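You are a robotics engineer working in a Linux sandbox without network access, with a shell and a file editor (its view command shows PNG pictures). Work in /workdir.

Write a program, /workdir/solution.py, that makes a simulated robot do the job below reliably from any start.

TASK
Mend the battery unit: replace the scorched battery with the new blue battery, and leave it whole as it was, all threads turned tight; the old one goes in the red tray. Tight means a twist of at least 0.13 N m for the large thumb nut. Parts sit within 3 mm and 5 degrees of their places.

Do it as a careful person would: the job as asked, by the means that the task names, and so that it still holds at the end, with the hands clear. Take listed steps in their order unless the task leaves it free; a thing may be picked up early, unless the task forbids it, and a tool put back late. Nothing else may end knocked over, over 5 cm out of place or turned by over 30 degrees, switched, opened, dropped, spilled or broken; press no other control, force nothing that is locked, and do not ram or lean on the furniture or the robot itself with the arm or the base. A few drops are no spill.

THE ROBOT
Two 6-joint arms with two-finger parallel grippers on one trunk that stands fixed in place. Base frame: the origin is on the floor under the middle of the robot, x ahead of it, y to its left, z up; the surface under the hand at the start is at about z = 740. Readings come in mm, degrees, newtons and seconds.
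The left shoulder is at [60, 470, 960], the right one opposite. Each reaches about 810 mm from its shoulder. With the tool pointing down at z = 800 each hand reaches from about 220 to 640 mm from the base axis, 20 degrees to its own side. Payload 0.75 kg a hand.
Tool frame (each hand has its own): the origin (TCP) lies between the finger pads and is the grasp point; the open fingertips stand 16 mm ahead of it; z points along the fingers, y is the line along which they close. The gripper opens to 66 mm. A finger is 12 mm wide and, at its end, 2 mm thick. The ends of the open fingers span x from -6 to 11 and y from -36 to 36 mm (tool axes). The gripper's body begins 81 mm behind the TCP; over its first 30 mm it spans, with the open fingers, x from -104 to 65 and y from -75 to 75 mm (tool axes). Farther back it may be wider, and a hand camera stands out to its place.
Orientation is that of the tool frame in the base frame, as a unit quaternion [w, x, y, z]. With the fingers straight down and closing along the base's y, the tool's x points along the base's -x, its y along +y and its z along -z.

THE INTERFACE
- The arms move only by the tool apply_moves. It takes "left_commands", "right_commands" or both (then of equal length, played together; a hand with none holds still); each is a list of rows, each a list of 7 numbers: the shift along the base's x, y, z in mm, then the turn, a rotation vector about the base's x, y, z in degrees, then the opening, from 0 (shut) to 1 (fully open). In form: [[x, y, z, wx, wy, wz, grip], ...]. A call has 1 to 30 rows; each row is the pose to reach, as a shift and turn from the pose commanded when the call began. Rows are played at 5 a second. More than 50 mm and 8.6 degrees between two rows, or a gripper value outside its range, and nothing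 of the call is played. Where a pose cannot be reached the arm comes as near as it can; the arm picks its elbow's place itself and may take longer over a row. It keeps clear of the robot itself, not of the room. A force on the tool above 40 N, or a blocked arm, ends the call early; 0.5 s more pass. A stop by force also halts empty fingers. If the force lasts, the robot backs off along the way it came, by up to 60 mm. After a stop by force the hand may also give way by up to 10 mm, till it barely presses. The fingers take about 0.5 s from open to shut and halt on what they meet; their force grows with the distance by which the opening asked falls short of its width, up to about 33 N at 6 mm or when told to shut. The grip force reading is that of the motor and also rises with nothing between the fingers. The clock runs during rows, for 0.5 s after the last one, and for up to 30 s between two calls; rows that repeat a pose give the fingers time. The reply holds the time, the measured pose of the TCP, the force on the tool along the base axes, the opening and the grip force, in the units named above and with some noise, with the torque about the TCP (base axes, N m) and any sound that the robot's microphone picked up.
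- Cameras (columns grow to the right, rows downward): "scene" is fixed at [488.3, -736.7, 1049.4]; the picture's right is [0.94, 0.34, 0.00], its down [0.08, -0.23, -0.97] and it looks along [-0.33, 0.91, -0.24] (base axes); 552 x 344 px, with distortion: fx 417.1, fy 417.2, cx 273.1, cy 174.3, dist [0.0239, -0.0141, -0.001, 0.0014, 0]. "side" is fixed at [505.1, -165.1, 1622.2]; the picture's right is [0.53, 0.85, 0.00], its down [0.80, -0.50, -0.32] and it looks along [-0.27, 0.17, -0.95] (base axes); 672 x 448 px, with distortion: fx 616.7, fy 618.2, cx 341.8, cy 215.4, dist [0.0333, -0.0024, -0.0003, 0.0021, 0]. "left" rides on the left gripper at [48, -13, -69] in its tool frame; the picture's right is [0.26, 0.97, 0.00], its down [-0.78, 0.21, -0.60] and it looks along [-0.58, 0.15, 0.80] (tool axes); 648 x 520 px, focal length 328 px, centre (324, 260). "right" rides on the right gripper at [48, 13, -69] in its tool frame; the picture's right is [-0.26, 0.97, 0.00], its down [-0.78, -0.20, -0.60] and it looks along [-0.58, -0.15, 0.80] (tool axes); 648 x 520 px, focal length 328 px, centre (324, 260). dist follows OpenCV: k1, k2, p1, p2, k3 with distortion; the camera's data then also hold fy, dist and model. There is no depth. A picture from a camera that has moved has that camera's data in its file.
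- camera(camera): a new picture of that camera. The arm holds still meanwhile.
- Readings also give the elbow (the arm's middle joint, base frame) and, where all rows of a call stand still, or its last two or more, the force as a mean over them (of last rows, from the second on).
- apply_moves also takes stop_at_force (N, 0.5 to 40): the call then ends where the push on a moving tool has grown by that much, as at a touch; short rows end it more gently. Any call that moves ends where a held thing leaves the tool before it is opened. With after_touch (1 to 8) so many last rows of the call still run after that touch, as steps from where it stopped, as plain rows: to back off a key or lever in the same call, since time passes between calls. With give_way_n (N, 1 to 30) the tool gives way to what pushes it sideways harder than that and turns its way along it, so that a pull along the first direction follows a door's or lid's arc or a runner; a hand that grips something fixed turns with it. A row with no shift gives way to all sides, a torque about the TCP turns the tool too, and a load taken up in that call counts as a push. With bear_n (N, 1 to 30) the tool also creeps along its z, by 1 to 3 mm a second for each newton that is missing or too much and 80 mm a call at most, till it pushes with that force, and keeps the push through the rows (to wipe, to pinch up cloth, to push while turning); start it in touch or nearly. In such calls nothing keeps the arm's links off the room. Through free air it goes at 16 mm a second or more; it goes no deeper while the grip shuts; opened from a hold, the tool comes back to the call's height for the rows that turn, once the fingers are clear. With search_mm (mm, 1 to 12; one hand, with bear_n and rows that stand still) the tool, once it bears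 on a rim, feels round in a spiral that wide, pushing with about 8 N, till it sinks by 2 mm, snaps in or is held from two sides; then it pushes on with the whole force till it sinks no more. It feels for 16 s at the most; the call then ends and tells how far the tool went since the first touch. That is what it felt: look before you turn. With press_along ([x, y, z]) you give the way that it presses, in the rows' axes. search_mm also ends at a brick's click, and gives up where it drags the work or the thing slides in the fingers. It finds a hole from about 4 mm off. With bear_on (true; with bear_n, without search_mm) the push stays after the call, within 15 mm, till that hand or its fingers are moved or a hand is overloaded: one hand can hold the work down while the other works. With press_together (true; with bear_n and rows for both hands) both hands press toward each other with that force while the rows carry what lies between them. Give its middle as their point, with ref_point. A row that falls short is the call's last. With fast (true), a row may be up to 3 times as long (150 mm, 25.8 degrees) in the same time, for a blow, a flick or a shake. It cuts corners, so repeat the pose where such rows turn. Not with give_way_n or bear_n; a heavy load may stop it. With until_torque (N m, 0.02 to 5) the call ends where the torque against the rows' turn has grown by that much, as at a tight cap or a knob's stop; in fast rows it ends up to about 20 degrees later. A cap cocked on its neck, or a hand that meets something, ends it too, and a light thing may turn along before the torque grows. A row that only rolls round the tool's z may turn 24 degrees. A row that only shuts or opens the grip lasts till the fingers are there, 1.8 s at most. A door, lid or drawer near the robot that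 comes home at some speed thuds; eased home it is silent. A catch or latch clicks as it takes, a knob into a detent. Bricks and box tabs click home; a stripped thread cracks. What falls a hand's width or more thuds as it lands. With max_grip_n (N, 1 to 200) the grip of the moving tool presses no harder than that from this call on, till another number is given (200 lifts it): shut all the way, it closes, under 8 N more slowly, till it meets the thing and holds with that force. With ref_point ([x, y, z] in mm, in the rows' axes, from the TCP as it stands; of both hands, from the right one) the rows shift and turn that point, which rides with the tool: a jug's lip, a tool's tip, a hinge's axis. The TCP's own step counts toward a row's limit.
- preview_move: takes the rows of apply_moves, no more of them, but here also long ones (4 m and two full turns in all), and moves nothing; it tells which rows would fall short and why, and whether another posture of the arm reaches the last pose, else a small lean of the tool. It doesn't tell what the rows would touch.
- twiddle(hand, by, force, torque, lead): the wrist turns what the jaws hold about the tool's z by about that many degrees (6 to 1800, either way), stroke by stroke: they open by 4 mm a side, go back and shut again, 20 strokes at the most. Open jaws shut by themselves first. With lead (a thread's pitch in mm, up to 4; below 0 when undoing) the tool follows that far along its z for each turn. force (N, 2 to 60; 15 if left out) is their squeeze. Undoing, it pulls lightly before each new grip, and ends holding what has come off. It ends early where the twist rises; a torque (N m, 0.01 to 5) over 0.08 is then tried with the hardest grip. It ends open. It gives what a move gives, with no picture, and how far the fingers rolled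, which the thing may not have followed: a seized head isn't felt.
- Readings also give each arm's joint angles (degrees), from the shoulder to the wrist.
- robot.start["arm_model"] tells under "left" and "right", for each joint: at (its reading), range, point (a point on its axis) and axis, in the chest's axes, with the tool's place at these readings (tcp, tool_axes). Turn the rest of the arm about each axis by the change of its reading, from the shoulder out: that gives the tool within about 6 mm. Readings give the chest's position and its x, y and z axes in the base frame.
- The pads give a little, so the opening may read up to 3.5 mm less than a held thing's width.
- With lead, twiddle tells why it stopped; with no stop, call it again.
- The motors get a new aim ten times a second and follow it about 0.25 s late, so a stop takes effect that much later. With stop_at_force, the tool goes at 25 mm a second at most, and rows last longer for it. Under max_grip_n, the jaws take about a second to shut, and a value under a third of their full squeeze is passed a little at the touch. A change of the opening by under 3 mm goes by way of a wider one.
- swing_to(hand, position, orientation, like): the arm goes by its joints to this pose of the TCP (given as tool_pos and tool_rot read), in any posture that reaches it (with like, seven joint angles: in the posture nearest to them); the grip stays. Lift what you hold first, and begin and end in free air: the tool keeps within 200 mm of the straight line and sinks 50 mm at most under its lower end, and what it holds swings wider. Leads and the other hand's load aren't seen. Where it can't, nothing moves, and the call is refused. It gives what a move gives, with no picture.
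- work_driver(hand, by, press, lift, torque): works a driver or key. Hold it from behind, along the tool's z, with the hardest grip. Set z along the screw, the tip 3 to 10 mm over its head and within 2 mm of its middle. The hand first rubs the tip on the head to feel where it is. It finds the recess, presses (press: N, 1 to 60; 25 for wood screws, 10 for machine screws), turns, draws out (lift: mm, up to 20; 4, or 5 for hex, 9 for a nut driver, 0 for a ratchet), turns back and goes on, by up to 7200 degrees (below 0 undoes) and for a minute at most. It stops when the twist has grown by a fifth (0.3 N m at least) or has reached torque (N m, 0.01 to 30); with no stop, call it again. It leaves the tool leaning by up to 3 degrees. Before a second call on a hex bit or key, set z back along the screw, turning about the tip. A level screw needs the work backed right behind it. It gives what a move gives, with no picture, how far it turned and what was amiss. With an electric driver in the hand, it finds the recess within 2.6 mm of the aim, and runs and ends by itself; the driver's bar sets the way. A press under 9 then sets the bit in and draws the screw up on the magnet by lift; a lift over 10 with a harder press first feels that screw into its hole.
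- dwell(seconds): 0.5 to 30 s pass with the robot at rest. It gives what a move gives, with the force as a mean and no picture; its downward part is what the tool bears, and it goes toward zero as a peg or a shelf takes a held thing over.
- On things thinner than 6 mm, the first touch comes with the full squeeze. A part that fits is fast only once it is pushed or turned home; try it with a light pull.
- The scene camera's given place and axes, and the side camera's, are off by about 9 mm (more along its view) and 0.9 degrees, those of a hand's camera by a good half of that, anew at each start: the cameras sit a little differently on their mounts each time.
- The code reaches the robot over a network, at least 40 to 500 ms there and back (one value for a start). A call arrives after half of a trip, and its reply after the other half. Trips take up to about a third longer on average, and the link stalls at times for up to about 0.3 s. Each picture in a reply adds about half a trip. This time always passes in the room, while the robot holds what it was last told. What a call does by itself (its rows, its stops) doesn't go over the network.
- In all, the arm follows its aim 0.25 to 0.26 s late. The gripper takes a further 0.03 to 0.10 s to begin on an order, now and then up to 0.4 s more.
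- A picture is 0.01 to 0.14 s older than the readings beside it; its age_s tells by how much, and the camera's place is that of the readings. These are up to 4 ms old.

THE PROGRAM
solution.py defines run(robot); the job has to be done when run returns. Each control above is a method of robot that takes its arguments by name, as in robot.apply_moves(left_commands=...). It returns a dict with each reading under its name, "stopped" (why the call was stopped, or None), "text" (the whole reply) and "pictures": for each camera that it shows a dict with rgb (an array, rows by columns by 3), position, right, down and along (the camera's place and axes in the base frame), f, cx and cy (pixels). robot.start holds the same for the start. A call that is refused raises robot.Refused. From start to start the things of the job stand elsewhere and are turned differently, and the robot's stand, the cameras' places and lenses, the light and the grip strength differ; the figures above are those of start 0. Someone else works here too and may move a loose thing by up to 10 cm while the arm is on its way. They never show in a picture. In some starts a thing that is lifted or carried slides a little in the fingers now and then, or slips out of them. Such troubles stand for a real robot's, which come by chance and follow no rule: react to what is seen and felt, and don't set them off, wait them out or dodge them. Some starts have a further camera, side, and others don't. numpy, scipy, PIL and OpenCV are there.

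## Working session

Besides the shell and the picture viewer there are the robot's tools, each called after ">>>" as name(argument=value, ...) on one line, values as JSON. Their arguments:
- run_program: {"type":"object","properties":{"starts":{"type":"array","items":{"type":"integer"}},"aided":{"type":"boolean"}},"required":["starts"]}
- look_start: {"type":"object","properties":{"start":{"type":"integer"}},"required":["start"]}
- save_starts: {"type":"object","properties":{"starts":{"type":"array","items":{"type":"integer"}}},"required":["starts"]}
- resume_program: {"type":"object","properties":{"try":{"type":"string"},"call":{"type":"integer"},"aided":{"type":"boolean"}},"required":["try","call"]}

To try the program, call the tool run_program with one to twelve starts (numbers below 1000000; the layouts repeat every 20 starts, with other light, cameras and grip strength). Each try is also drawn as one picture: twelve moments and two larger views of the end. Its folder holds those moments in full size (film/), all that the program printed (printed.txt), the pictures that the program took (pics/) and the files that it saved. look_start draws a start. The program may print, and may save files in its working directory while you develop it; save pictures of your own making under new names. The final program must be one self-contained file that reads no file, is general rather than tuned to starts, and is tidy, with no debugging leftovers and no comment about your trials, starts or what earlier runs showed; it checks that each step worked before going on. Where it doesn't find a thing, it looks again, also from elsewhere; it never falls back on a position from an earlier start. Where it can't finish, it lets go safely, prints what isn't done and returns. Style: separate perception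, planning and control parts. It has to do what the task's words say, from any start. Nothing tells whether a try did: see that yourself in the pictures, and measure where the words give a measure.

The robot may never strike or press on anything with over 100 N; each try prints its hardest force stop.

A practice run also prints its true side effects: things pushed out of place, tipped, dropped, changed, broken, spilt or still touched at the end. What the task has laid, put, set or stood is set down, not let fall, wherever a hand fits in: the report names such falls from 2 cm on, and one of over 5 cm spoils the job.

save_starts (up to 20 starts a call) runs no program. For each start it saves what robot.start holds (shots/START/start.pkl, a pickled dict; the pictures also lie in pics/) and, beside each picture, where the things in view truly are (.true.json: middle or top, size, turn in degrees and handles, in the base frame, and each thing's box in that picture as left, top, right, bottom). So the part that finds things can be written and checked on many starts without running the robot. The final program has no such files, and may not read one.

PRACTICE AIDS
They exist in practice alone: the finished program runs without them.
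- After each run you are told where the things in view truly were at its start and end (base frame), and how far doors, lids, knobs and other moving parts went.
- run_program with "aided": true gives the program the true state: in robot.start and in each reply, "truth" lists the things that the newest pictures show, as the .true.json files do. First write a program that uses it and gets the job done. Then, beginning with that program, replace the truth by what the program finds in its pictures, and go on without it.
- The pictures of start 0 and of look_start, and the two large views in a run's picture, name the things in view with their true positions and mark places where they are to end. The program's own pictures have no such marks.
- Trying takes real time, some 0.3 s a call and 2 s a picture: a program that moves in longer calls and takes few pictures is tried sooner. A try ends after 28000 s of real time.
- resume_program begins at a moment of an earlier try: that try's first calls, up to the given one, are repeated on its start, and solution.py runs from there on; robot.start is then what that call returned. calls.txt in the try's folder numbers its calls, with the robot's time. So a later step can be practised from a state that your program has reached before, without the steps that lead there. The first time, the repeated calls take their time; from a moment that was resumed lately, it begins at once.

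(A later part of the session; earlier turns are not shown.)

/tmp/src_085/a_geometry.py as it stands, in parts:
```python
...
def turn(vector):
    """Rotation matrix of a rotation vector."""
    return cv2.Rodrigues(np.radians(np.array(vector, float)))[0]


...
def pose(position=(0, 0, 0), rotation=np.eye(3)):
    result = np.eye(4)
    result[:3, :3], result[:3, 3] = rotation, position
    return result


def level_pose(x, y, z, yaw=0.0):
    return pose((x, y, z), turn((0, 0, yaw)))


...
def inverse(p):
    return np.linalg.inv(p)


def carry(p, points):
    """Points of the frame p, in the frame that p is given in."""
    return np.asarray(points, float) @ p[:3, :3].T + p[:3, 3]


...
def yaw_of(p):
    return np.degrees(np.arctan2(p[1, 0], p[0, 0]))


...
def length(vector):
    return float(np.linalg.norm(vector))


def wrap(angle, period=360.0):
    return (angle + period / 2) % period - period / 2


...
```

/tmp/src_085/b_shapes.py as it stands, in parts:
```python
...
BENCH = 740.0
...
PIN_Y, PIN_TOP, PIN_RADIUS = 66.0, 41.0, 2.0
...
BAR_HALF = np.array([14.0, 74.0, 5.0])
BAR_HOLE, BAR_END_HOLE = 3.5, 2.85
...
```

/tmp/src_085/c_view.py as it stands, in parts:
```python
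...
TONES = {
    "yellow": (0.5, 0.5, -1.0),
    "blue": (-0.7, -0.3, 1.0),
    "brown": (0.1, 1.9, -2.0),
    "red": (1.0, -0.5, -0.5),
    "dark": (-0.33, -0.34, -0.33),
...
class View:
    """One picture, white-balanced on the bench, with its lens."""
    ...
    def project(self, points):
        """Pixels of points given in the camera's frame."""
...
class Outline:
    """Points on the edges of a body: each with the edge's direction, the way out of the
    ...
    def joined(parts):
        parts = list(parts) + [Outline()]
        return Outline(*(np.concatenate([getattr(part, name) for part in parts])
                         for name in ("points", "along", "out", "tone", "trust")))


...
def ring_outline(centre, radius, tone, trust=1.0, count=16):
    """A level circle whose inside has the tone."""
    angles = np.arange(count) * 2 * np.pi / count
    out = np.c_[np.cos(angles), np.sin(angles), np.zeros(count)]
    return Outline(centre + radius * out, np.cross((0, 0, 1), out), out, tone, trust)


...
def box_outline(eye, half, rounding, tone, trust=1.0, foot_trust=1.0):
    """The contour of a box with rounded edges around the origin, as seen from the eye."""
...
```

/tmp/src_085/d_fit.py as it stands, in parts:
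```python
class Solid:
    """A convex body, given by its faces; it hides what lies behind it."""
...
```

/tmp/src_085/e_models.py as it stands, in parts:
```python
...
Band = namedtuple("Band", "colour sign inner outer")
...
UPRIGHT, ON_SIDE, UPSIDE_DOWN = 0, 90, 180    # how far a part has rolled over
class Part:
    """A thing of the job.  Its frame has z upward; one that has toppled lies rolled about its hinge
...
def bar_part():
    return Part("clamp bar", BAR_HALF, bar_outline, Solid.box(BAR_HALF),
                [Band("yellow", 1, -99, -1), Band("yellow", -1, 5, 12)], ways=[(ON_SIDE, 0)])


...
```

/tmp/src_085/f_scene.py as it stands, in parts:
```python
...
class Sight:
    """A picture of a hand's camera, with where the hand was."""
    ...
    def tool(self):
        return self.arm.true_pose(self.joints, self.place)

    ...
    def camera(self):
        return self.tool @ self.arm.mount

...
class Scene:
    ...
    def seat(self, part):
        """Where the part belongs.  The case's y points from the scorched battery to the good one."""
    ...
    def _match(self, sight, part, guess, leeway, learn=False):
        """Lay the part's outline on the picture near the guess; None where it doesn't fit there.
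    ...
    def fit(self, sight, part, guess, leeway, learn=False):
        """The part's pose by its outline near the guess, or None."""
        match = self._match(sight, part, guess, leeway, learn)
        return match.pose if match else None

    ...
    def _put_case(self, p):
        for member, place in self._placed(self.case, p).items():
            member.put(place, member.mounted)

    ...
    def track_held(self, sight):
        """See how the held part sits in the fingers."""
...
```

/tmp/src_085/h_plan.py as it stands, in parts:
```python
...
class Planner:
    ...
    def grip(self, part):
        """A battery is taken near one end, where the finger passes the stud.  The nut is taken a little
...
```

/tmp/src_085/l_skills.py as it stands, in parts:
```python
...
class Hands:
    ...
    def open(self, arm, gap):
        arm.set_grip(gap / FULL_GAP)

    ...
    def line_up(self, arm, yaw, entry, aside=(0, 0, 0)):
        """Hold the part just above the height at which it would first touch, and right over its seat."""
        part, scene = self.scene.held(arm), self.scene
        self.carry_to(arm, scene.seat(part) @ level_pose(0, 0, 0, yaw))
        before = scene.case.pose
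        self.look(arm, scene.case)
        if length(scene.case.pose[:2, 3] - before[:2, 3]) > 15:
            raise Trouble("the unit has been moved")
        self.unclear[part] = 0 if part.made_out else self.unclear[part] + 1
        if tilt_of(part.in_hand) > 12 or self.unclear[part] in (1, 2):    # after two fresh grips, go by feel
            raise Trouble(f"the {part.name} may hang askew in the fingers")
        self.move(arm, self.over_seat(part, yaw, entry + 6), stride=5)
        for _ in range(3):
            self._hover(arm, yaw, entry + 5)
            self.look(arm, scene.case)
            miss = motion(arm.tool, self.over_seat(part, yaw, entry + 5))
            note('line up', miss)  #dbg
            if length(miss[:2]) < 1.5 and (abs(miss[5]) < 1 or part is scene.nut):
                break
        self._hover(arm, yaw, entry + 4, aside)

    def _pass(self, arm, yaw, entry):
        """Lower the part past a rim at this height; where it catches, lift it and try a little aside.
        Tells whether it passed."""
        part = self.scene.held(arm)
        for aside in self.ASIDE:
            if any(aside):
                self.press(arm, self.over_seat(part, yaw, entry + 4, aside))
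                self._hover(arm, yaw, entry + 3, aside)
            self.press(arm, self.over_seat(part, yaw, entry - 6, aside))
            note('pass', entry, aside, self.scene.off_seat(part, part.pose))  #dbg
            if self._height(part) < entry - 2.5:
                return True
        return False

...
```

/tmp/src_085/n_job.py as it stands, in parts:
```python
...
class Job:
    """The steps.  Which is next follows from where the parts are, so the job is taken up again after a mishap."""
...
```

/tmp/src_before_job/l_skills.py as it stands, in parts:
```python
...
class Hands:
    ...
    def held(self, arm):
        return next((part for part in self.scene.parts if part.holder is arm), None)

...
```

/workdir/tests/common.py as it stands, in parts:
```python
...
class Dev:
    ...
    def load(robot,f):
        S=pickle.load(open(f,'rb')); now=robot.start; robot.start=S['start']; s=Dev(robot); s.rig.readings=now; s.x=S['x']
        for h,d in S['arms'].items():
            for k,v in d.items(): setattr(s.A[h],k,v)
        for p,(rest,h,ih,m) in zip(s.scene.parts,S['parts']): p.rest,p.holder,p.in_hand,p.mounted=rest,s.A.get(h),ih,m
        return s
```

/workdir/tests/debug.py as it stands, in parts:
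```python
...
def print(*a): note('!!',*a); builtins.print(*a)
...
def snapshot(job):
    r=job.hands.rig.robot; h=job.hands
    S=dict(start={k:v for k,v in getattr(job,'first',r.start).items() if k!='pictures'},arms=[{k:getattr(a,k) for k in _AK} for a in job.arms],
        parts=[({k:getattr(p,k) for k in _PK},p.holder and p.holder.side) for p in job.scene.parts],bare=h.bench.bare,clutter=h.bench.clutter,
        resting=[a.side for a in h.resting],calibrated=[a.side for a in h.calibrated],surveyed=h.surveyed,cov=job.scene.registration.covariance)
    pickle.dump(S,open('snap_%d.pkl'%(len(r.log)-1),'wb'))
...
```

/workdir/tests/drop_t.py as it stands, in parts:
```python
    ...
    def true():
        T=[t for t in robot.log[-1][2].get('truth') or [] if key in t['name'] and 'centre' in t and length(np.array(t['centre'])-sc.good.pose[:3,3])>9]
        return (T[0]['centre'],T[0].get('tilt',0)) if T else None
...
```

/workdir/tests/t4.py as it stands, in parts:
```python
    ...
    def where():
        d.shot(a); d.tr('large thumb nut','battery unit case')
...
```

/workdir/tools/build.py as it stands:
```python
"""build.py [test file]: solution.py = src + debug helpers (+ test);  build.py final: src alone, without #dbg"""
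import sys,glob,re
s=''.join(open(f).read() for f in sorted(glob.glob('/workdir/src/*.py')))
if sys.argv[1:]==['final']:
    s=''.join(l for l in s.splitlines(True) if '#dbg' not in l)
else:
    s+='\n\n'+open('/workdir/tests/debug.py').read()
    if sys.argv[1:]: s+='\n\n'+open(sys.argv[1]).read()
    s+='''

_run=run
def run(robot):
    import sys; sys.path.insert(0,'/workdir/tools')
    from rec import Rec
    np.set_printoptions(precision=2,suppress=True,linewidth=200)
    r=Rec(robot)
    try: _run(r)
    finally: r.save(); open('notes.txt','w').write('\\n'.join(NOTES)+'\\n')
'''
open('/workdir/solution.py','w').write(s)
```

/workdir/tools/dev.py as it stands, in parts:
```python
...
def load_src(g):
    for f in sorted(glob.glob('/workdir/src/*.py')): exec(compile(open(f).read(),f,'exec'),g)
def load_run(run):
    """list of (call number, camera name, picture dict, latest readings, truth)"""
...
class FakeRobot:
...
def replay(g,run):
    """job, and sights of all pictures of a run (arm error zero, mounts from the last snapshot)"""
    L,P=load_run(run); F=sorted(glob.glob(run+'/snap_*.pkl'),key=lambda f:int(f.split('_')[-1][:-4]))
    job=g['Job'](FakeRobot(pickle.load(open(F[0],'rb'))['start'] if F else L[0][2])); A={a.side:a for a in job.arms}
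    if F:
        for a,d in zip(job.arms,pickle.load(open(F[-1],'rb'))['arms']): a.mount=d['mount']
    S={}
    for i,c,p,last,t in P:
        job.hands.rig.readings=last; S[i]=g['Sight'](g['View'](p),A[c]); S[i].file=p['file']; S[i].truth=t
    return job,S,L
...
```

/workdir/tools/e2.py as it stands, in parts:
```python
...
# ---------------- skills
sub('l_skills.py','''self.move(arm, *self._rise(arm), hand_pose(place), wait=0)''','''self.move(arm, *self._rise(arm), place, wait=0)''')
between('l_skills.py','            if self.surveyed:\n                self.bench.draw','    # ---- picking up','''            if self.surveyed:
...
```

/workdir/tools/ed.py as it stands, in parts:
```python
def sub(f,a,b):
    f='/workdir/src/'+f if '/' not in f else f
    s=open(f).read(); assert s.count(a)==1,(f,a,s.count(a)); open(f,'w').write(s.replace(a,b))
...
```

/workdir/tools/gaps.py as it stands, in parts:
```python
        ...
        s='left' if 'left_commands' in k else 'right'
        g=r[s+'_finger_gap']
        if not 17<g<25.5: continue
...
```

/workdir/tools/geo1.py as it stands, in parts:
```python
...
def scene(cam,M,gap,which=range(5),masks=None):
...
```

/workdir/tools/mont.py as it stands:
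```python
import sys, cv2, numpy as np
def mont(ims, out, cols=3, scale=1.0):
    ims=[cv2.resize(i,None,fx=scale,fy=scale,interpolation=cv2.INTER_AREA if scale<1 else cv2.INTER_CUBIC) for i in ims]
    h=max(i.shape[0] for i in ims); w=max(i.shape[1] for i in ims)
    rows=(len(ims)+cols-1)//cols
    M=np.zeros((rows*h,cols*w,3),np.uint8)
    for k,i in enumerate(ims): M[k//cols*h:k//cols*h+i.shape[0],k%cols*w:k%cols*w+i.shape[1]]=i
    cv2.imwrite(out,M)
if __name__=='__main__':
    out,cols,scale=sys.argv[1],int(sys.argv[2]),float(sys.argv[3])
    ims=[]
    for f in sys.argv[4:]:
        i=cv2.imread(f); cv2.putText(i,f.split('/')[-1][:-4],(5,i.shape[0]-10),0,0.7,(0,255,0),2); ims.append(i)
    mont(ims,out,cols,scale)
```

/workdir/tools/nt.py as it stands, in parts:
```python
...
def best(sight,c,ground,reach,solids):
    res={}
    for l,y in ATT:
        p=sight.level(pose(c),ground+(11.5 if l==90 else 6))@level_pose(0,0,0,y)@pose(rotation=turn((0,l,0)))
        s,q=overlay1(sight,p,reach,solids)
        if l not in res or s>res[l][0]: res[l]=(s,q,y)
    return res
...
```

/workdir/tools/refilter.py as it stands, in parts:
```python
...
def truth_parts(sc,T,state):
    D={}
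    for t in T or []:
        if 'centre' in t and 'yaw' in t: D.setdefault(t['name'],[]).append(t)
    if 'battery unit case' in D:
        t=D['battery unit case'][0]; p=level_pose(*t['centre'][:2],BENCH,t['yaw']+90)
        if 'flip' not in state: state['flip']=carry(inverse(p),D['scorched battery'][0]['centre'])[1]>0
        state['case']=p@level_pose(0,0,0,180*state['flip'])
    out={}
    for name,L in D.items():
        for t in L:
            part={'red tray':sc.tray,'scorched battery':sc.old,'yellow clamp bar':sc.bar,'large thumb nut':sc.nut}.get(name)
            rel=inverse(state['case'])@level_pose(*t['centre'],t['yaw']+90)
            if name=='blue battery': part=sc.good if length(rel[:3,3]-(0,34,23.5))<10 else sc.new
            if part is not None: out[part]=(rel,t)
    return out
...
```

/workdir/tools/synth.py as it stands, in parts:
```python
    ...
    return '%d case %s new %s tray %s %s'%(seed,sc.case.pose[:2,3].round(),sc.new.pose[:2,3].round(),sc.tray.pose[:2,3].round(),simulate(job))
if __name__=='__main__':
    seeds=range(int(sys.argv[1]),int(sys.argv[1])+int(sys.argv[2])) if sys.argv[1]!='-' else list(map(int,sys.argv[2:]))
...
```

```bash
cd /workdir/tools && ls ../runs/*/log.pkl | wc -l && cat > barset.py <<'EOF'
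"""collect pictures in which the held bar hovers over the unit"""
from dev import *
g={}; load_src(g); globals().update({k:v for k,v in g.items() if not k.startswith('__')})
out=[]
for f in sorted(glob.glob('../runs/*/log.pkl')):
    run=os.path.dirname(f)
    if int(os.path.basename(run)[:3])<30: continue
    F=sorted(glob.glob(run+'/snap_*.pkl'),key=lambda f:int(f.split('_')[-1][:-4]))
    if not F: continue
    try:
        L=pickle.load(open(f,'rb'))
        if not any(r.get('truth') for n,k,r in L[1:]): continue
        L,P=load_run(run); snap=pickle.load(open(F[-1],'rb')); first=pickle.load(open(F[0],'rb'))
    except Exception as e: continue
    got=[]
    for i,c,p,last,t in P:
        T={x['name']:x for x in (t or []) if 'centre' in x}
        b,k=T.get('yellow clamp bar'),T.get('battery unit case')
        if c in('left','right') and b and k and 24<last[c+'_finger_gap']<30 and 795<b['centre'][2]<812 and length(np.subtract(b['centre'],k['centre'])[:2])<12 and abs(wrap(b['yaw']-k['yaw'],180))<6:
            p=dict(p); p.pop('rgb')
            got.append(dict(run=run,call=i,side=c,p=p,last={a:v for a,v in last.items() if a not in('pictures','truth','text')},t=t,mount=snap['arms'][c=='right']['mount'],start={a:v for a,v in first['start'].items() if a not in('pictures','truth','text')}))
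    out+=got[:1]+got[1:][-1:]
print(len(out),len({o['run'] for o in out})); pickle.dump(out,open('/tmp/barset.pkl','wb'))
EOF
time python3 barset.py; grep -n "def snapshot" -A14 ../tests/debug.py
```

```text
139
123 63
10:def snapshot(job):
11-    r=job.hands.rig.robot; h=job.hands
12-    S=dict(start={k:v for k,v in getattr(job,'first',r.start).items() if k!='pictures'},arms=[{k:getattr(a,k) for k in _AK} for a in job.arms],
13-        parts=[({k:getattr(p,k) for k in _PK},p.holder and p.holder.side) for p in job.scene.parts],bare=h.bench.bare,clutter=h.bench.clutter,
14-        resting=[a.side for a in h.resting],calibrated=[a.side for a in h.calibrated],surveyed=h.surveyed,cov=job.scene.registration.covariance)
15-    pickle.dump(S,open('snap_%d.pkl'%(len(r.log)-1),'wb'))
16-def restore(robot,f):
17-    S=pickle.load(open(f,'rb')); now=robot.start; robot.start=S['start']; job=Job(robot); job.first=S['start']; h=job.hands; h.rig.readings=now
18-    A={a.side:a for a in job.arms}
19-    for a,d in zip(job.arms,S['arms']): a.__dict__.update(d)
20-    for p,(d,s) in zip(job.scene.parts,S['parts']): p.__dict__.update(d); p.holder=A.get(s)
21-    h.bench.bare,h.bench.clutter,h.surveyed=S['bare'],S['clutter'],S['surveyed']; h.resting={A[s] for s in S['resting']}; h.calibrated={A[s] for s in S['calibrated']}
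22-    h.bench.front=h.bench.grid[np.argmax(h.bench.bare.mean(1)>0.3*h.bench.bare.mean(1).max()),0,0]
23-    job.scene.registration.covariance=S['cov']; job.scene.registration.looked_from={a:a.tool for a in job.arms}
24-    return job
real	0m56.597s
user	0m44.129s
sys	0m1.912s
```

```bash
cd /workdir/tools && cat > bartest.py <<'EOF'
"""error of the fitted bar against the fitted case, compared with the truth"""
from dev import *
from multiprocessing import Pool
g={}; load_src(g); globals().update({k:v for k,v in g.items() if not k.startswith('__')})
FITS=[]
g['note']=lambda *a: FITS.append(a)
D=pickle.load(open('/tmp/barset.pkl','rb'))
def one(d,dx=0.0):
    job=Job(FakeRobot(d['start'])); sc=job.scene; arm=job.arms[d['side']=='right']; arm.mount=d['mount']; job.hands.rig.readings=d['last']
    p=dict(d['p']); p['rgb']=cv2.imread(p['file'])[...,::-1]; s=Sight(View(p),arm)
    T={x['name']:x for x in d['t'] if 'centre' in x}; b,k=T['yellow clamp bar'],T['battery unit case']
    bar=sc.bar; bar.known=True; bar.mounted=False; bar.holder=arm; bar.in_hand=pose((dx,0,0))@inverse(job.planner.grip(bar).poses[0])
    FITS.clear(); sc.track_held(s); sc.track_held(s); sup=FITS[-1][3]
    if not bar.made_out: return None
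    yaw=yaw_of(bar.pose); way=180*round(wrap(yaw-b['yaw']-90)/180)
    rel=np.subtract(k['centre'],b['centre']); 
    sc._put_case(level_pose(*(bar.pose[:2,3]+rel[:2]),BENCH+bar.pose[2,3]-b['centre'][2],wrap(yaw,180)))
    for q in (sc.case,sc.good,sc.new): q.known=q.mounted=True; q.rest=q.rest if q is sc.case else sc.seat(q)
    sc.old.mounted=sc.nut.mounted=False
    c=sc.fit(s,sc.case,sc.case.pose,(4,4,4,3,3,3))
    if c is None: return None
    e=(inverse(c)@bar.pose)[:3,3]; R=turn((0,0,k['yaw']+90+180*round(wrap(yaw_of(c)-k['yaw']-90)/180)))
    e=e-R.T@np.subtract(b['centre'],(*k['centre'][:2],BENCH))
    e[:2]*=np.sign((arm.tool[:3,0]@c[:3,1]))
    return np.r_[e,sup,bar.in_hand[0,3],bar.in_hand[2,3]]
def three(d): return [one(d,dx) for dx in (0,-2.5,2.5)]
if __name__=='__main__':
    for a in sys.argv[1:]: exec(a,g)
    with Pool() as P: R=P.map(three,D)
    for j in range(3):
        E=np.array([r[j] for r in R if r[j] is not None])
        print(len(E),'mean',E.mean(0),'sd',E.std(0),'|y|>2:',(np.abs(E[:,1]-np.median(E[:,1]))>2).sum(),'>3:',(np.abs(E[:,1]-np.median(E[:,1]))>3).sum())
    bad=[(d['run'][8:],d['call'],[None if x is None else (round(x[1],1),x[3]) for x in r]) for d,r in zip(D,R) if any(x is not None and abs(x[1])>2.8 for x in r)]
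    for b in bad[:8]: print(b[0],b[1],[x and (float(x[0]),float(x[1])) for x in b[2]])
EOF
nproc; time python3 bartest.py
```

```text
2
118 mean [-0.05 -0.87 -0.08  0.94  2.49 12.39] sd [0.65 0.78 0.36 0.02 0.92 1.22] |y|>2: 2 >3: 1
118 mean [-0.05 -0.92 -0.09  0.93  2.44 12.41] sd [0.65 0.81 0.36 0.03 0.95 1.23] |y|>2: 3 >3: 1
118 mean [-0.05 -0.84 -0.07  0.94  2.52 12.38] sd [0.65 0.77 0.35 0.02 0.91 1.22] |y|>2: 2 >3: 1
086_start146 101 [(-5.8, 0.87), (-5.8, 0.87), (-5.7, 0.87)]
086_start146 459 [(-2.6, 0.91), (-3.0, 0.89), (-2.7, 0.91)]
real	0m22.662s
user	0m43.230s
sys	0m0.563s
```

```bash
cd /workdir/tools && cat > /tmp/v.py <<'EOF'
def variant(mid,end,count=10,r=BAR_HOLE):
    global bar_outline
    def bar_outline(eye):
        box=box_outline(eye, BAR_HALF, 0.0, "yellow", foot_trust=0.7)
        box.trust=box.trust*np.where(np.abs(box.points[:,1])>BAR_HALF[1]-0.1,end,1)
        parts = [box]
        top = BAR_HALF[2] * np.sign(eye[2])
        for y, radius,t,n in ((-PIN_Y, BAR_END_HOLE,end,10), (0, r,mid,count), (PIN_Y, BAR_END_HOLE,end,10)):
            parts.append(ring_outline(np.array([0, y, top]), radius, -np.array(TONES["yellow"]), t, count=n))
        return Outline.joined(parts)
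EOF
for v in "variant(4,1)" "variant(2,0.3,20)" "variant(4,0.3,20)"; do echo $v; python3 bartest.py "$(cat /tmp/v.py)" "$v"; done
```

```text
variant(4,1)
116 mean [-0.05 -0.54 -0.01  0.84  2.84 12.35] sd [0.66 0.51 0.33 0.03 0.68 1.22] |y|>2: 0 >3: 0
116 mean [-0.05 -0.56 -0.01  0.84  2.82 12.36] sd [0.66 0.5  0.33 0.03 0.67 1.21] |y|>2: 0 >3: 0
116 mean [-0.05 -0.52  0.    0.84  2.86 12.34] sd [0.66 0.53 0.33 0.03 0.74 1.22] |y|>2: 0 >3: 0
variant(2,0.3,20)
115 mean [-0.03 -0.57 -0.01  0.81  2.8  12.34] sd [0.66 0.55 0.34 0.03 0.78 1.22] |y|>2: 1 >3: 1
116 mean [-0.04 -0.56 -0.01  0.81  2.82 12.35] sd [0.67 0.59 0.34 0.03 0.79 1.22] |y|>2: 1 >3: 1
114 mean [-0.04 -0.5   0.    0.82  2.87 12.34] sd [0.66 0.49 0.34 0.03 0.7  1.22] |y|>2: 0 >3: 0
070_start116 63 [(-3.7, 0.66), (-3.7, 0.65), None]
variant(4,0.3,20)
115 mean [-0.04 -0.49 -0.14  0.73  2.86 12.49] sd [0.66 0.48 0.47 0.03 0.71 1.26] |y|>2: 0 >3: 0
113 mean [-0.04 -0.53 -0.14  0.72  2.83 12.47] sd [0.66 0.46 0.43 0.03 0.69 1.21] |y|>2: 0 >3: 0
116 mean [-0.05 -0.5  -0.16  0.72  2.87 12.5 ] sd [0.66 0.49 0.46 0.03 0.73 1.26] |y|>2: 0 >3: 0
```

```bash
cd /workdir/tools && cat > /tmp/z.py <<'EOF'
import sys; sys.path.insert(0,'/workdir/tools')
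from bartest import *
exec(open('/tmp/v.py').read(),g); exec('variant(4,1)',g)
ims=[]
for d in D[::5][:23]+D[-1:]:
    job=Job(FakeRobot(d['start'])); sc=job.scene; arm=job.arms[d['side']=='right']; arm.mount=d['mount']; job.hands.rig.readings=d['last']
    p=dict(d['p']); im=cv2.imread(p['file']); p['rgb']=im[...,::-1]; s=Sight(View(p),arm)
    bar=sc.bar; bar.known=True; bar.mounted=False; bar.holder=arm; bar.in_hand=inverse(job.planner.grip(bar).poses[0]); sc.track_held(s); sc.track_held(s)
    px=s.view.project(carry(inverse(s.camera)@bar.pose,ring_outline(np.array([0,0,BAR_HALF[2]]),BAR_HOLE,'dark').points)); c=px.mean(0).astype(int)
    z=cv2.resize(im[c[1]-25:c[1]+25,c[0]-25:c[0]+25],None,fx=4,fy=4,interpolation=cv2.INTER_CUBIC)
    for x,y in (px-c+25.5)*4: cv2.circle(z,(int(x*16),int(y*16)),20,(0,255,0),-1,cv2.LINE_AA,4)
    ims.append(z)
cv2.imwrite('/workdir/view/a.jpg',np.vstack([np.hstack(ims[i:i+8]) for i in range(0,24,8)]))
EOF
python3 /tmp/z.py
```

```text
(no output)
```

View /workdir/view/a.jpg

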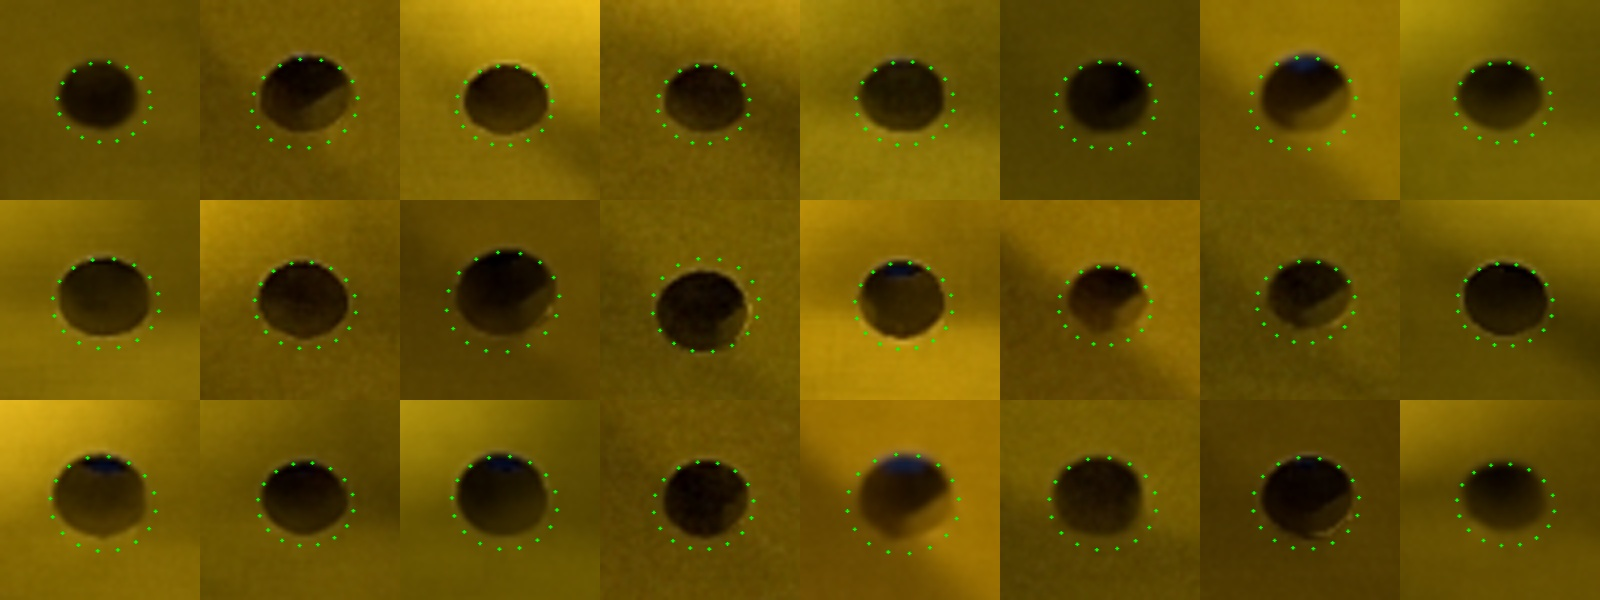

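```bash
cd /workdir/tools && grep -n "BAR_HOLE" ../src/*.py; for v in "variant(1,1,10,3.05)" "variant(4,1,10,3.05)" "variant(2,1,16,3.05)" "variant(3,0.5,16,3.05)"; do echo $v; python3 bartest.py "$(cat /tmp/v.py)" "$v"; done
```

```text
../src/b_shapes.py:24:BAR_HOLE, BAR_END_HOLE = 3.5, 2.85
../src/e_models.py:56:    for y, radius in ((-PIN_Y, BAR_END_HOLE), (0, BAR_HOLE), (PIN_Y, BAR_END_HOLE)):
variant(1,1,10,3.05)
116 mean [-0.05 -0.11  0.08  0.98  3.26 12.26] sd [0.68 0.88 0.35 0.04 0.94 1.22] |y|>2: 2 >3: 2
116 mean [-0.03 -0.05  0.07  0.98  3.26 12.26] sd [0.68 0.71 0.36 0.03 0.95 1.22] |y|>2: 1 >3: 1
116 mean [-0.05 -0.09  0.08  0.98  3.28 12.25] sd [0.68 0.81 0.34 0.03 0.89 1.22] |y|>2: 2 >3: 2
086_start146 101 [(-5.8, 0.87), (-5.8, 0.87), (-4.9, 0.88)]
086_start146 459 [(-5.7, 0.82), (0.5, 0.82), (-5.3, 0.84)]
variant(4,1,10,3.05)
115 mean [-0.04  0.01  0.07  0.98  3.39 12.28] sd [0.67 0.46 0.33 0.03 0.69 1.21] |y|>2: 0 >3: 0
115 mean [-0.04  0.    0.07  0.98  3.39 12.28] sd [0.67 0.46 0.33 0.03 0.69 1.21] |y|>2: 0 >3: 0
115 mean [-0.04  0.01  0.08  0.98  3.39 12.28] sd [0.67 0.46 0.33 0.03 0.69 1.21] |y|>2: 0 >3: 0
variant(2,1,16,3.05)
116 mean [-0.04  0.01  0.08  0.98  3.37 12.25] sd [0.67 0.47 0.33 0.04 0.71 1.22] |y|>2: 0 >3: 0
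116 mean [-0.03  0.01  0.07  0.98  3.37 12.26] sd [0.67 0.47 0.33 0.04 0.71 1.22] |y|>2: 0 >3: 0
116 mean [-0.03  0.01  0.08  0.98  3.38 12.25] sd [0.67 0.47 0.33 0.04 0.71 1.22] |y|>2: 0 >3: 0
variant(3,0.5,16,3.05)
115 mean [-0.04  0.01  0.06  0.98  3.39 12.3 ] sd [0.67 0.46 0.33 0.04 0.69 1.21] |y|>2: 0 >3: 0
115 mean [-0.05  0.    0.05  0.98  3.38 12.3 ] sd [0.67 0.47 0.33 0.04 0.69 1.21] |y|>2: 0 >3: 0
115 mean [-0.05  0.    0.06  0.98  3.39 12.3 ] sd [0.67 0.47 0.33 0.04 0.69 1.21] |y|>2: 0 >3: 0
```

```bash
cd /workdir/tools && python3 - <<'EOF'
from ed import *
sub('b_shapes.py','BAR_HOLE, BAR_END_HOLE = 3.5, 2.85','BAR_HOLE, BAR_END_HOLE = 3.05, 2.85')
sub('e_models.py','''def bar_outline(eye):
    parts''','''def bar_outline(eye, held):
    """Of a held bar the middle hole counts most, for the far end is seen at a grazing angle."""
    parts''')
sub('e_models.py','''    for y, radius in ((-PIN_Y, BAR_END_HOLE), (0, BAR_HOLE), (PIN_Y, BAR_END_HOLE)):
        parts.append(ring_outline(np.array([0, y, top]), radius, -np.array(TONES["yellow"]), count=10))
''','''    for y, radius, trust in ((-PIN_Y, BAR_END_HOLE, 1), (0, BAR_HOLE, 4 if held else 1), (PIN_Y, BAR_END_HOLE, 1)):
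        parts.append(ring_outline(np.array([0, y, top]), radius, -np.array(TONES["yellow"]), trust, count=10))
''')
sub('e_models.py','''    return Part("clamp bar", BAR_HALF, bar_outline, Solid.box(BAR_HALF),
                [Band("yellow", 1, -99, -1), Band("yellow", -1, 5, 12)], ways=[(ON_SIDE, 0)])
''','''    bar = Part("clamp bar", BAR_HALF, lambda eye: bar_outline(eye, bar.holder), Solid.box(BAR_HALF),
               [Band("yellow", 1, -99, -1), Band("yellow", -1, 5, 12)], ways=[(ON_SIDE, 0)])
    return bar
''')
sub('l_skills.py','''    def _pass(self, arm, yaw, entry):
        """Lower the part past a rim at this height; where it catches, lift it and try a little aside.
        Tells whether it passed."""
        part = self.scene.held(arm)
        for aside in self.ASIDE:
''','''    def _pass(self, arm, yaw, entry, spread):
        """Lower the part past a rim at this height; where it catches, lift it and try a little aside,
        and the spread times as far along the tool's x.  Tells whether it passed."""
        part = self.scene.held(arm)
        for aside in np.multiply(self.ASIDE, (spread, 1, 1)):
''')
sub('l_skills.py','''        for _ in range(3):
            self.line_up(arm, yaw, entries[0])
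            if all(self._pass(arm, yaw, entry) for entry in entries):
''','''        for spread in (1, 2, 3):
            self.line_up(arm, yaw, entries[0])
            if all(self._pass(arm, yaw, entry, spread) for entry in entries):
''')
EOF
python3 bartest.py
sed -e "s/'yellow clamp bar'),T.get/'large thumb nut'),T.get/; s/24<last\[c+'_finger_gap'\]<30 and 795<b\['centre'\]\[2\]<812/19<last[c+'_finger_gap']<25 and 798<b['centre'][2]<815/; s/ and abs(wrap(b\['yaw'\]-k\['yaw'\],180))<6/ and any(x['name']=='blue battery' and x['centre'][2]==763 and abs(x['centre'][1]-k['centre'][1]+34)<6 for x in t)/; s/barset.pkl/nutset.pkl/" barset.py > nutset.py && python3 nutset.py
python3 - <<'EOF'
s=open('/workdir/tools/barset.py').read()
s=s.replace("b,k=T.get('yellow clamp bar'),T.get('battery unit case')","k=T.get('battery unit case'); b=max([x for x in t or [] if x['name']=='blue battery'],key=lambda x:x['centre'][2],default=None)")
s=s.replace("24<last[c+'_finger_gap']<30 and 795<b['centre'][2]<812","last[c+'_finger_gap']<40 and 773<b['centre'][2]<790").replace("length(np.subtract(b['centre'],k['centre'])[:2])<12","length(np.subtract(b['centre'],k['centre'])[:2]+(0,34))<12").replace('barset.pkl','batset.pkl')
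open('/workdir/tools/batset.py','w').write(s)
EOF
python3 batset.py
```

```text
115 mean [-0.04  0.01  0.07  0.98  3.39 12.28] sd [0.67 0.46 0.33 0.03 0.69 1.21] |y|>2: 0 >3: 0
115 mean [-0.04  0.    0.07  0.98  3.39 12.28] sd [0.67 0.46 0.33 0.03 0.69 1.21] |y|>2: 0 >3: 0
115 mean [-0.04  0.01  0.08  0.98  3.39 12.28] sd [0.67 0.46 0.33 0.03 0.69 1.21] |y|>2: 0 >3: 0
120 60
63 61
```

```bash
cd /workdir/tools && cat > heldtest.py <<'EOF'
"""error of the fitted held part against the fitted case, compared with the truth (tool axes)"""
from dev import *
from multiprocessing import Pool
g={}; load_src(g); globals().update({k:v for k,v in g.items() if not k.startswith('__')})
FITS=[]
g['note']=lambda *a: FITS.append(a) if a[0].strip()=='fit' else 0
W=sys.argv[1]; D=pickle.load(open('/tmp/%sset.pkl'%W,'rb'))
def one(d):
    job=Job(FakeRobot(d['start'])); sc=job.scene; arm=job.arms[d['side']=='right']; arm.mount=d['mount']; job.hands.rig.readings=d['last']
    p=dict(d['p']); p['rgb']=cv2.imread(p['file'])[...,::-1]; s=Sight(View(p),arm)
    T={x['name']:x for x in d['t'] if 'centre' in x}; k=T['battery unit case']
    b=T['large thumb nut'] if W=='nut' else max([x for x in d['t'] if x['name']=='blue battery'],key=lambda x:x['centre'][2])
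    part=sc.nut if W=='nut' else sc.new
    sc.old.mounted=sc.nut.mounted=sc.bar.mounted=False
    part.known=True; part.mounted=False; part.holder=arm; part.in_hand=inverse(job.planner.grip(part).poses[0])
    FITS.clear(); sc.track_held(s); sc.track_held(s); sup=FITS[-1][3]
    if not part.made_out: return None
    rel=np.subtract(k['centre'],b['centre']); best=None
    for dy in (0,) if W!='nut' else (0,-5,5):
        sc.case.rest=level_pose(*(part.pose[:2,3]+rel[:2]),BENCH+part.pose[2,3]-b['centre'][2],wrap(yaw_of(part.pose),180) if W!='nut' else k['yaw']+90+dy)
        for q in (sc.case,sc.good)+((sc.new,sc.bar) if W=='nut' else ()): q.known=q.mounted=True; q.rest=q.rest if q is sc.case else sc.seat(q)
        c=sc._match(s,sc.case,sc.case.pose,(4,4,4,3,3,4))
        if c is not None and (best is None or c.merit>best.merit): best=c
    if best is None: return None
    c=best.pose; e=(inverse(c)@part.pose)[:3,3]; R=turn((0,0,k['yaw']+90)); true=R.T@np.subtract(b['centre'],(*k['centre'][:2],BENCH))
    dz=e[2]-true[2]
    if W=='nut':
        eye=carry(inverse(c),s.camera[:3,3]); e=eye+(e-eye)*(true[2]-eye[2])/(e[2]-eye[2])
    e=arm.tool[:3,:3].T@c[:3,:3]@(e-true)
    return np.r_[e[:2],dz,sup,part.in_hand[0,3],part.in_hand[2,3]]
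if __name__=='__main__':
    for a in sys.argv[2:]: exec(a,g)
    with Pool() as P: R=P.map(one,D)
    for side in ('left','right'):
        E=np.array([r for r,d in zip(R,D) if r is not None and d['side']==side])
        print(side,len(E),'of',sum(d['side']==side for d in D),'median',np.median(E,0),'sd',E.std(0))
    print([(d['run'][8:],d['call'],r[:4].round(1).tolist()) for d,r in zip(D,R) if r is not None and np.abs(r[:2]).max()>1.8][:8])
EOF
python3 heldtest.py nut; python3 heldtest.py bat
```

```text
left 64 of 64 median [-0.03  0.35 -0.34  0.82  0.64 13.01] sd [0.63 0.66 0.75 0.07 1.15 0.05]
right 56 of 56 median [-0.44  0.13 -0.19  0.73  0.77 13.  ] sd [0.57 0.55 0.79 0.06 1.16 0.03]
[('041_start18', 236, [0.3, 1.8, -0.4, 0.8])]
left 16 of 26 median [ 0.07  0.05  0.08  0.98 19.07 12.51] sd [0.4  0.38 0.49 0.03 0.53 0.92]
right 34 of 37 median [ 0.03  0.02  0.03  0.98 18.91 12.52] sd [0.36 0.39 0.37 0.02 0.51 1.02]
[]
```

```bash
cd /workdir && python3 tools/build.py
```

```text
(no output)
```

>>> run_program(starts=[146,149], aided=true)

```text
start 146: the program ran to its end; ended at 749 s after 351 calls; force stops 0; side effects: none; picture: runs/087_start146/film.png
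truly, at the start (base frame, mm): blue battery middle [365.0, -56.0, 763.0], turned -90.0 degrees; blue battery middle [443.0, 124.0, 749.0], turned -147.0 degrees; yellow clamp bar middle [365.0, -90.0, 778.0], turned -90.0 degrees; large thumb nut middle [365.0, -90.0, 789.0], turned -90.0 degrees; scorched battery middle [365.0, -124.0, 763.0], turned -90.0 degrees; red tray top [284.0, -294.0, 744.0], turned -88.0 degrees; red tray middle [284.0, -294.0, 753.0], turned -88.0 degrees; battery unit case middle [365.0, -90.0, 765.0], turned -90.0 degrees; insulating tape middle [495.0, -10.0, 749.0], turned -90.0 degrees; red plug middle [401.0, -460.0, 746.0], turned -90.0 degrees; red lead middle [315.0, -510.0, 743.0]; steel parts dish middle [570.0, 100.0, 761.0], turned -90.0 degrees; tester's TEST key middle [525.0, 257.0, 764.0], slid to -0.0 (shut 0.0, open 2.0); pencil middle [585.0, -295.0, 744.0], turned 8.0 degrees; cell tester's contact clip middle [515.0, 283.0, 770.0], turned to -0.0 degrees (shut 0.0, open 100.0); parts bin middle [590.0, -150.0, 802.0], turned -90.0 degrees
truly, at the end (base frame, mm): blue battery middle [365.0, -57.0, 763.0], turned -90.0 degrees; blue battery middle [365.0, -124.0, 763.0], turned -90.0 degrees; yellow clamp bar middle [365.0, -91.0, 778.0], turned -91.0 degrees; large thumb nut middle [365.0, -90.0, 789.0], turned 7.0 degrees; scorched battery middle [286.0, -292.0, 753.0], turned -101.0 degrees; red tray top [284.0, -293.0, 744.0], turned -88.0 degrees; red tray middle [284.0, -293.0, 753.0], turned -88.0 degrees; red plug middle [401.0, -460.0, 746.0], turned -90.0 degrees; red lead middle [315.0, -510.0, 743.0]; cell tester's contact clip middle [515.0, 283.0, 770.0], turned to -0.0 degrees (shut 0.0, open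 100.0); small circuit board middle [500.0, 420.0, 744.0], turned -83.0 degrees; battery unit case middle [365.0, -90.0, 765.0], turned -90.0 degrees; cell tester middle [545.0, 280.0, 754.0], turned -96.0 degrees; red plug middle [401.0, -560.0, 746.0], turned -90.0 degrees; pencil middle [585.0, -295.0, 744.0], turned 8.0 degrees; white plug middle [400.0, -612.0, 746.0], turned -90.0 degrees
truly, parts that move: tester's TEST key slides from 0 (shut) to 2 (open) mm: -0 at the start, -0 to -0 on the way, -0 at the end; cell tester's contact clip turns from 0 (shut) to 100 (open) degrees: -0 at the start, -0 to -0 on the way, -0 at the end; cell charger's contact clip turns from 0 (shut) to 100 (open) degrees: -0 at the start, -0 to -0 on the way, -0 at the end
Trying to put on the thumb nut: the fingers have missed the thumb nut.
The thumb nut is tight at about 0.28 N m.
The battery unit is mended.

start 149: the program ran to its end; ended at 743 s after 346 calls; force stops 0; side effects: none; picture: runs/087_start149/film.png
truly, at the start (base frame, mm): blue battery middle [465.0, -6.0, 763.0], turned -90.0 degrees; blue battery middle [366.0, 151.0, 749.0], turned -40.0 degrees; yellow clamp bar middle [465.0, -40.0, 778.0], turned -90.0 degrees; large thumb nut middle [465.0, -40.0, 789.0], turned -90.0 degrees; scorched battery middle [465.0, -74.0, 763.0], turned -90.0 degrees; red tray top [472.0, -204.0, 744.0], turned -85.0 degrees; red tray middle [472.0, -204.0, 753.0], turned -85.0 degrees; battery unit case middle [465.0, -40.0, 765.0], turned -90.0 degrees; red plug middle [501.0, -410.0, 746.0], turned -90.0 degrees; red lead middle [415.0, -460.0, 743.0]; insulating tape middle [595.0, 40.0, 749.0], turned -90.0 degrees
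truly, at the end (base frame, mm): blue battery middle [460.0, -13.0, 763.0], turned -91.0 degrees; blue battery middle [460.0, -80.0, 763.0], turned -91.0 degrees; yellow clamp bar middle [460.0, -46.0, 778.0], turned -91.0 degrees; large thumb nut middle [459.0, -46.0, 789.0], turned 123.0 degrees; scorched battery middle [474.0, -203.0, 753.0], turned -101.0 degrees; red tray top [472.0, -204.0, 744.0], turned -85.0 degrees; red lead middle [415.0, -460.0, 743.0]; red tray middle [472.0, -204.0, 753.0], turned -85.0 degrees; red plug middle [501.0, -410.0, 746.0], turned -90.0 degrees; red plug middle [501.0, -510.0, 746.0], turned -90.0 degrees; cell tester's contact clip middle [615.0, 333.0, 770.0], turned to -0.0 degrees (shut 0.0, open 100.0); white plug middle [500.0, -562.0, 746.0], turned -90.0 degrees; battery unit case middle [459.0, -46.0, 765.0], turned -91.0 degrees; small circuit board middle [600.0, 470.0, 744.0], turned -83.0 degrees; cell tester middle [645.0, 330.0, 754.0], turned -96.0 degrees
truly, parts that move: cell tester's contact clip turns from 0 (shut) to 100 (open) degrees: -0 at the start, -0 to -0 on the way, -0 at the end; tester's TEST key slides from 0 (shut) to 2 (open) mm: -0 at the start, -0 to -0 on the way, -0 at the end
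The thumb nut is tight at about 0.26 N m.
The battery unit is mended.
```

```bash
cd /workdir/tools && cat > drift.py <<'EOF'
"""drift.py run: when the case moved"""
from dev import *
for run in sys.argv[1:]:
    L=pickle.load(open('../runs/'+run+'/log.pkl','rb')); last=None; out=[]
    for i,(n,k,r) in enumerate(L):
        for x in (r.get('truth') or []) if n=='camera' else []:
            if x['name']=='battery unit case':
                c=np.r_[x['centre'][:2],x['yaw']]
                if last is not None and np.abs(c-last).max()>1: out.append((i,(c-last).astype(int).tolist()))
                last=c
    print(run,out)
EOF
python3 drift.py 087_start149 087_start146; grep "^==\|^pass\|^!!" ../runs/087_start149/notes.txt | cut -c1-90;  grep -n -B14 -A12 "^!!" ../runs/087_start146/notes.txt | cut -c1-150
```

```text
087_start149 [(303, [-2, -2, -1])]
087_start146 []
== take off the thumb nut call 17 t 29.60
== take off the clamp bar call 92 t 202.40
== lay the scorched battery in the tray call 113 t 246.50
== put in the new battery call 135 t 295.30
pass 9.60 [0. 0. 0.] ([0.37 0.5  4.86] 0.39 0.03)
== put on the clamp bar call 188 t 425.30
pass 17.00 [0. 0. 0.] ([-0.76 -0.05  7.47] 0.13 -0.10)
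pass 8.00 [0. 0. 0.] ([0.01 0.37 5.37] 0.10 -0.20)
== put on the thumb nut call 210 t 474.90
== turn the thumb nut tight call 236 t 544.00
!! The thumb nut is tight at about 0.26 N m.
!! The battery unit is mended.
181-    fit case 0 0.90 323 [-0.18 -0.02 -0.38 -0.17 -0.12 -0.02] [0.06 0.09 0.14] 1.12
182-    fit clamp bar 0 0.92 124 [-0.32 -0.19  0.13 -0.35  0.3  -0.56] [0.2  0.47 0.74] 0.28
183-seated ([-0.32 -0.19  0.13] 0.47 -0.56)
184-== put on the thumb nut call 207 t 460.90
185-fetch thumb nut 0 right False 4 roll 53.00 tilt 0.00
186-look right thumb nut call 209
187-    fit case 0 0.84 222 [ 0.39  1.09  0.55  0.17  0.06 -0.11] [0.12 0.59 0.39] 1.22
188-    nut 0 1.08 [ 397.67 -224.7   746.  ] 0.00 [0.]
189-   identify thumb nut [(0, np.float64(1.08), [398.0, -225.0, 746.0])]
190-look right thumb nut call 211
191-    fit case 0 0.79 196 [-0.31  0.1  -0.09  0.02 -0.14  0.06] [0.11 0.57 0.31] 0.58
192-    nut 0 1.00 [ 397.13 -225.31  746.  ] 0.00 [0.]
193-   identify thumb nut [(0, np.float64(1.0), [397.0, -225.0, 746.0])]
194-at thumb nut [12.58  8.12 21.64  1.87 -3.01 -1.29]
195:!! Trying to put on the thumb nut: the fingers have missed the thumb nut.
196-call 213
197-lookout right thumb nut call 216
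198-    fit case 0 0.88 233 [-0.71  0.38  0.78  0.28  0.19 -0.06] [0.19 0.26 0.54] 0.91
199-lookout right thumb nut call 218
200-    fit case 0 1.00 42 [-0.39  0.44  0.39  0.1   0.11  0.02] [0.21 0.43 0.95] 0.53
201-lookout right thumb nut call 220
202-    fit case 0 0.98 159 [-0.12  0.51  0.19  0.09 -0.01  0.06] [0.29 0.29 0.46] 0.42
203-inspect right thumb nut [ 397.13 -224.06  746.  ] call 222
204-    fit case 0 1.00 62 [ 0.18  0.59  0.5   0.13 -0.04 -0.  ] [0.26 0.34 0.48] 0.71
205-    nut 0 1.43 [ 397.07 -224.83  746.  ] 0.00 [0.]
206-   identify thumb nut [(0, np.float64(1.43), [397.0, -225.0, 746.0])]
207-== put on the thumb nut call 222 t 500.10
--
279-twist -95 0.12 0.12 21.20
280-twist -101 0.15 0.15 21.20
281-twist -106 0.25 0.29 21.20
282-look right case call 338
283-    fit case 0 0.97 304 [ 0.29  0.14  0.14  0.03 -0.02 -0.11] [0.08 0.08 0.12] 0.51
284-    fit thumb nut 0 0.70 45 [-0.06  0.29 -0.52 -0.04 -0.01  0.01] [0.28 0.17 0.53] 0.86
285-rise 0.81
286-grip [ 0.72  0.57 -0.42]
287-twist 161 0.27 0.27 21.40
288-twist 155 0.28 0.28 21.40
289-look right case call 348
290-    fit case 0 0.95 283 [-0.17 -0.08  0.04  0.02 -0.05  0.1 ] [0.08 0.09 0.11] 0.25
291-    fit thumb nut 0 0.70 45 [-0.09  0.24 -0.11 -0.04 -0.04  0.  ] [0.29 0.14 0.5 ] 0.69
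292-rise 0.70
293:!! The thumb nut is tight at about 0.28 N m.
294:!! The battery unit is mended.
```

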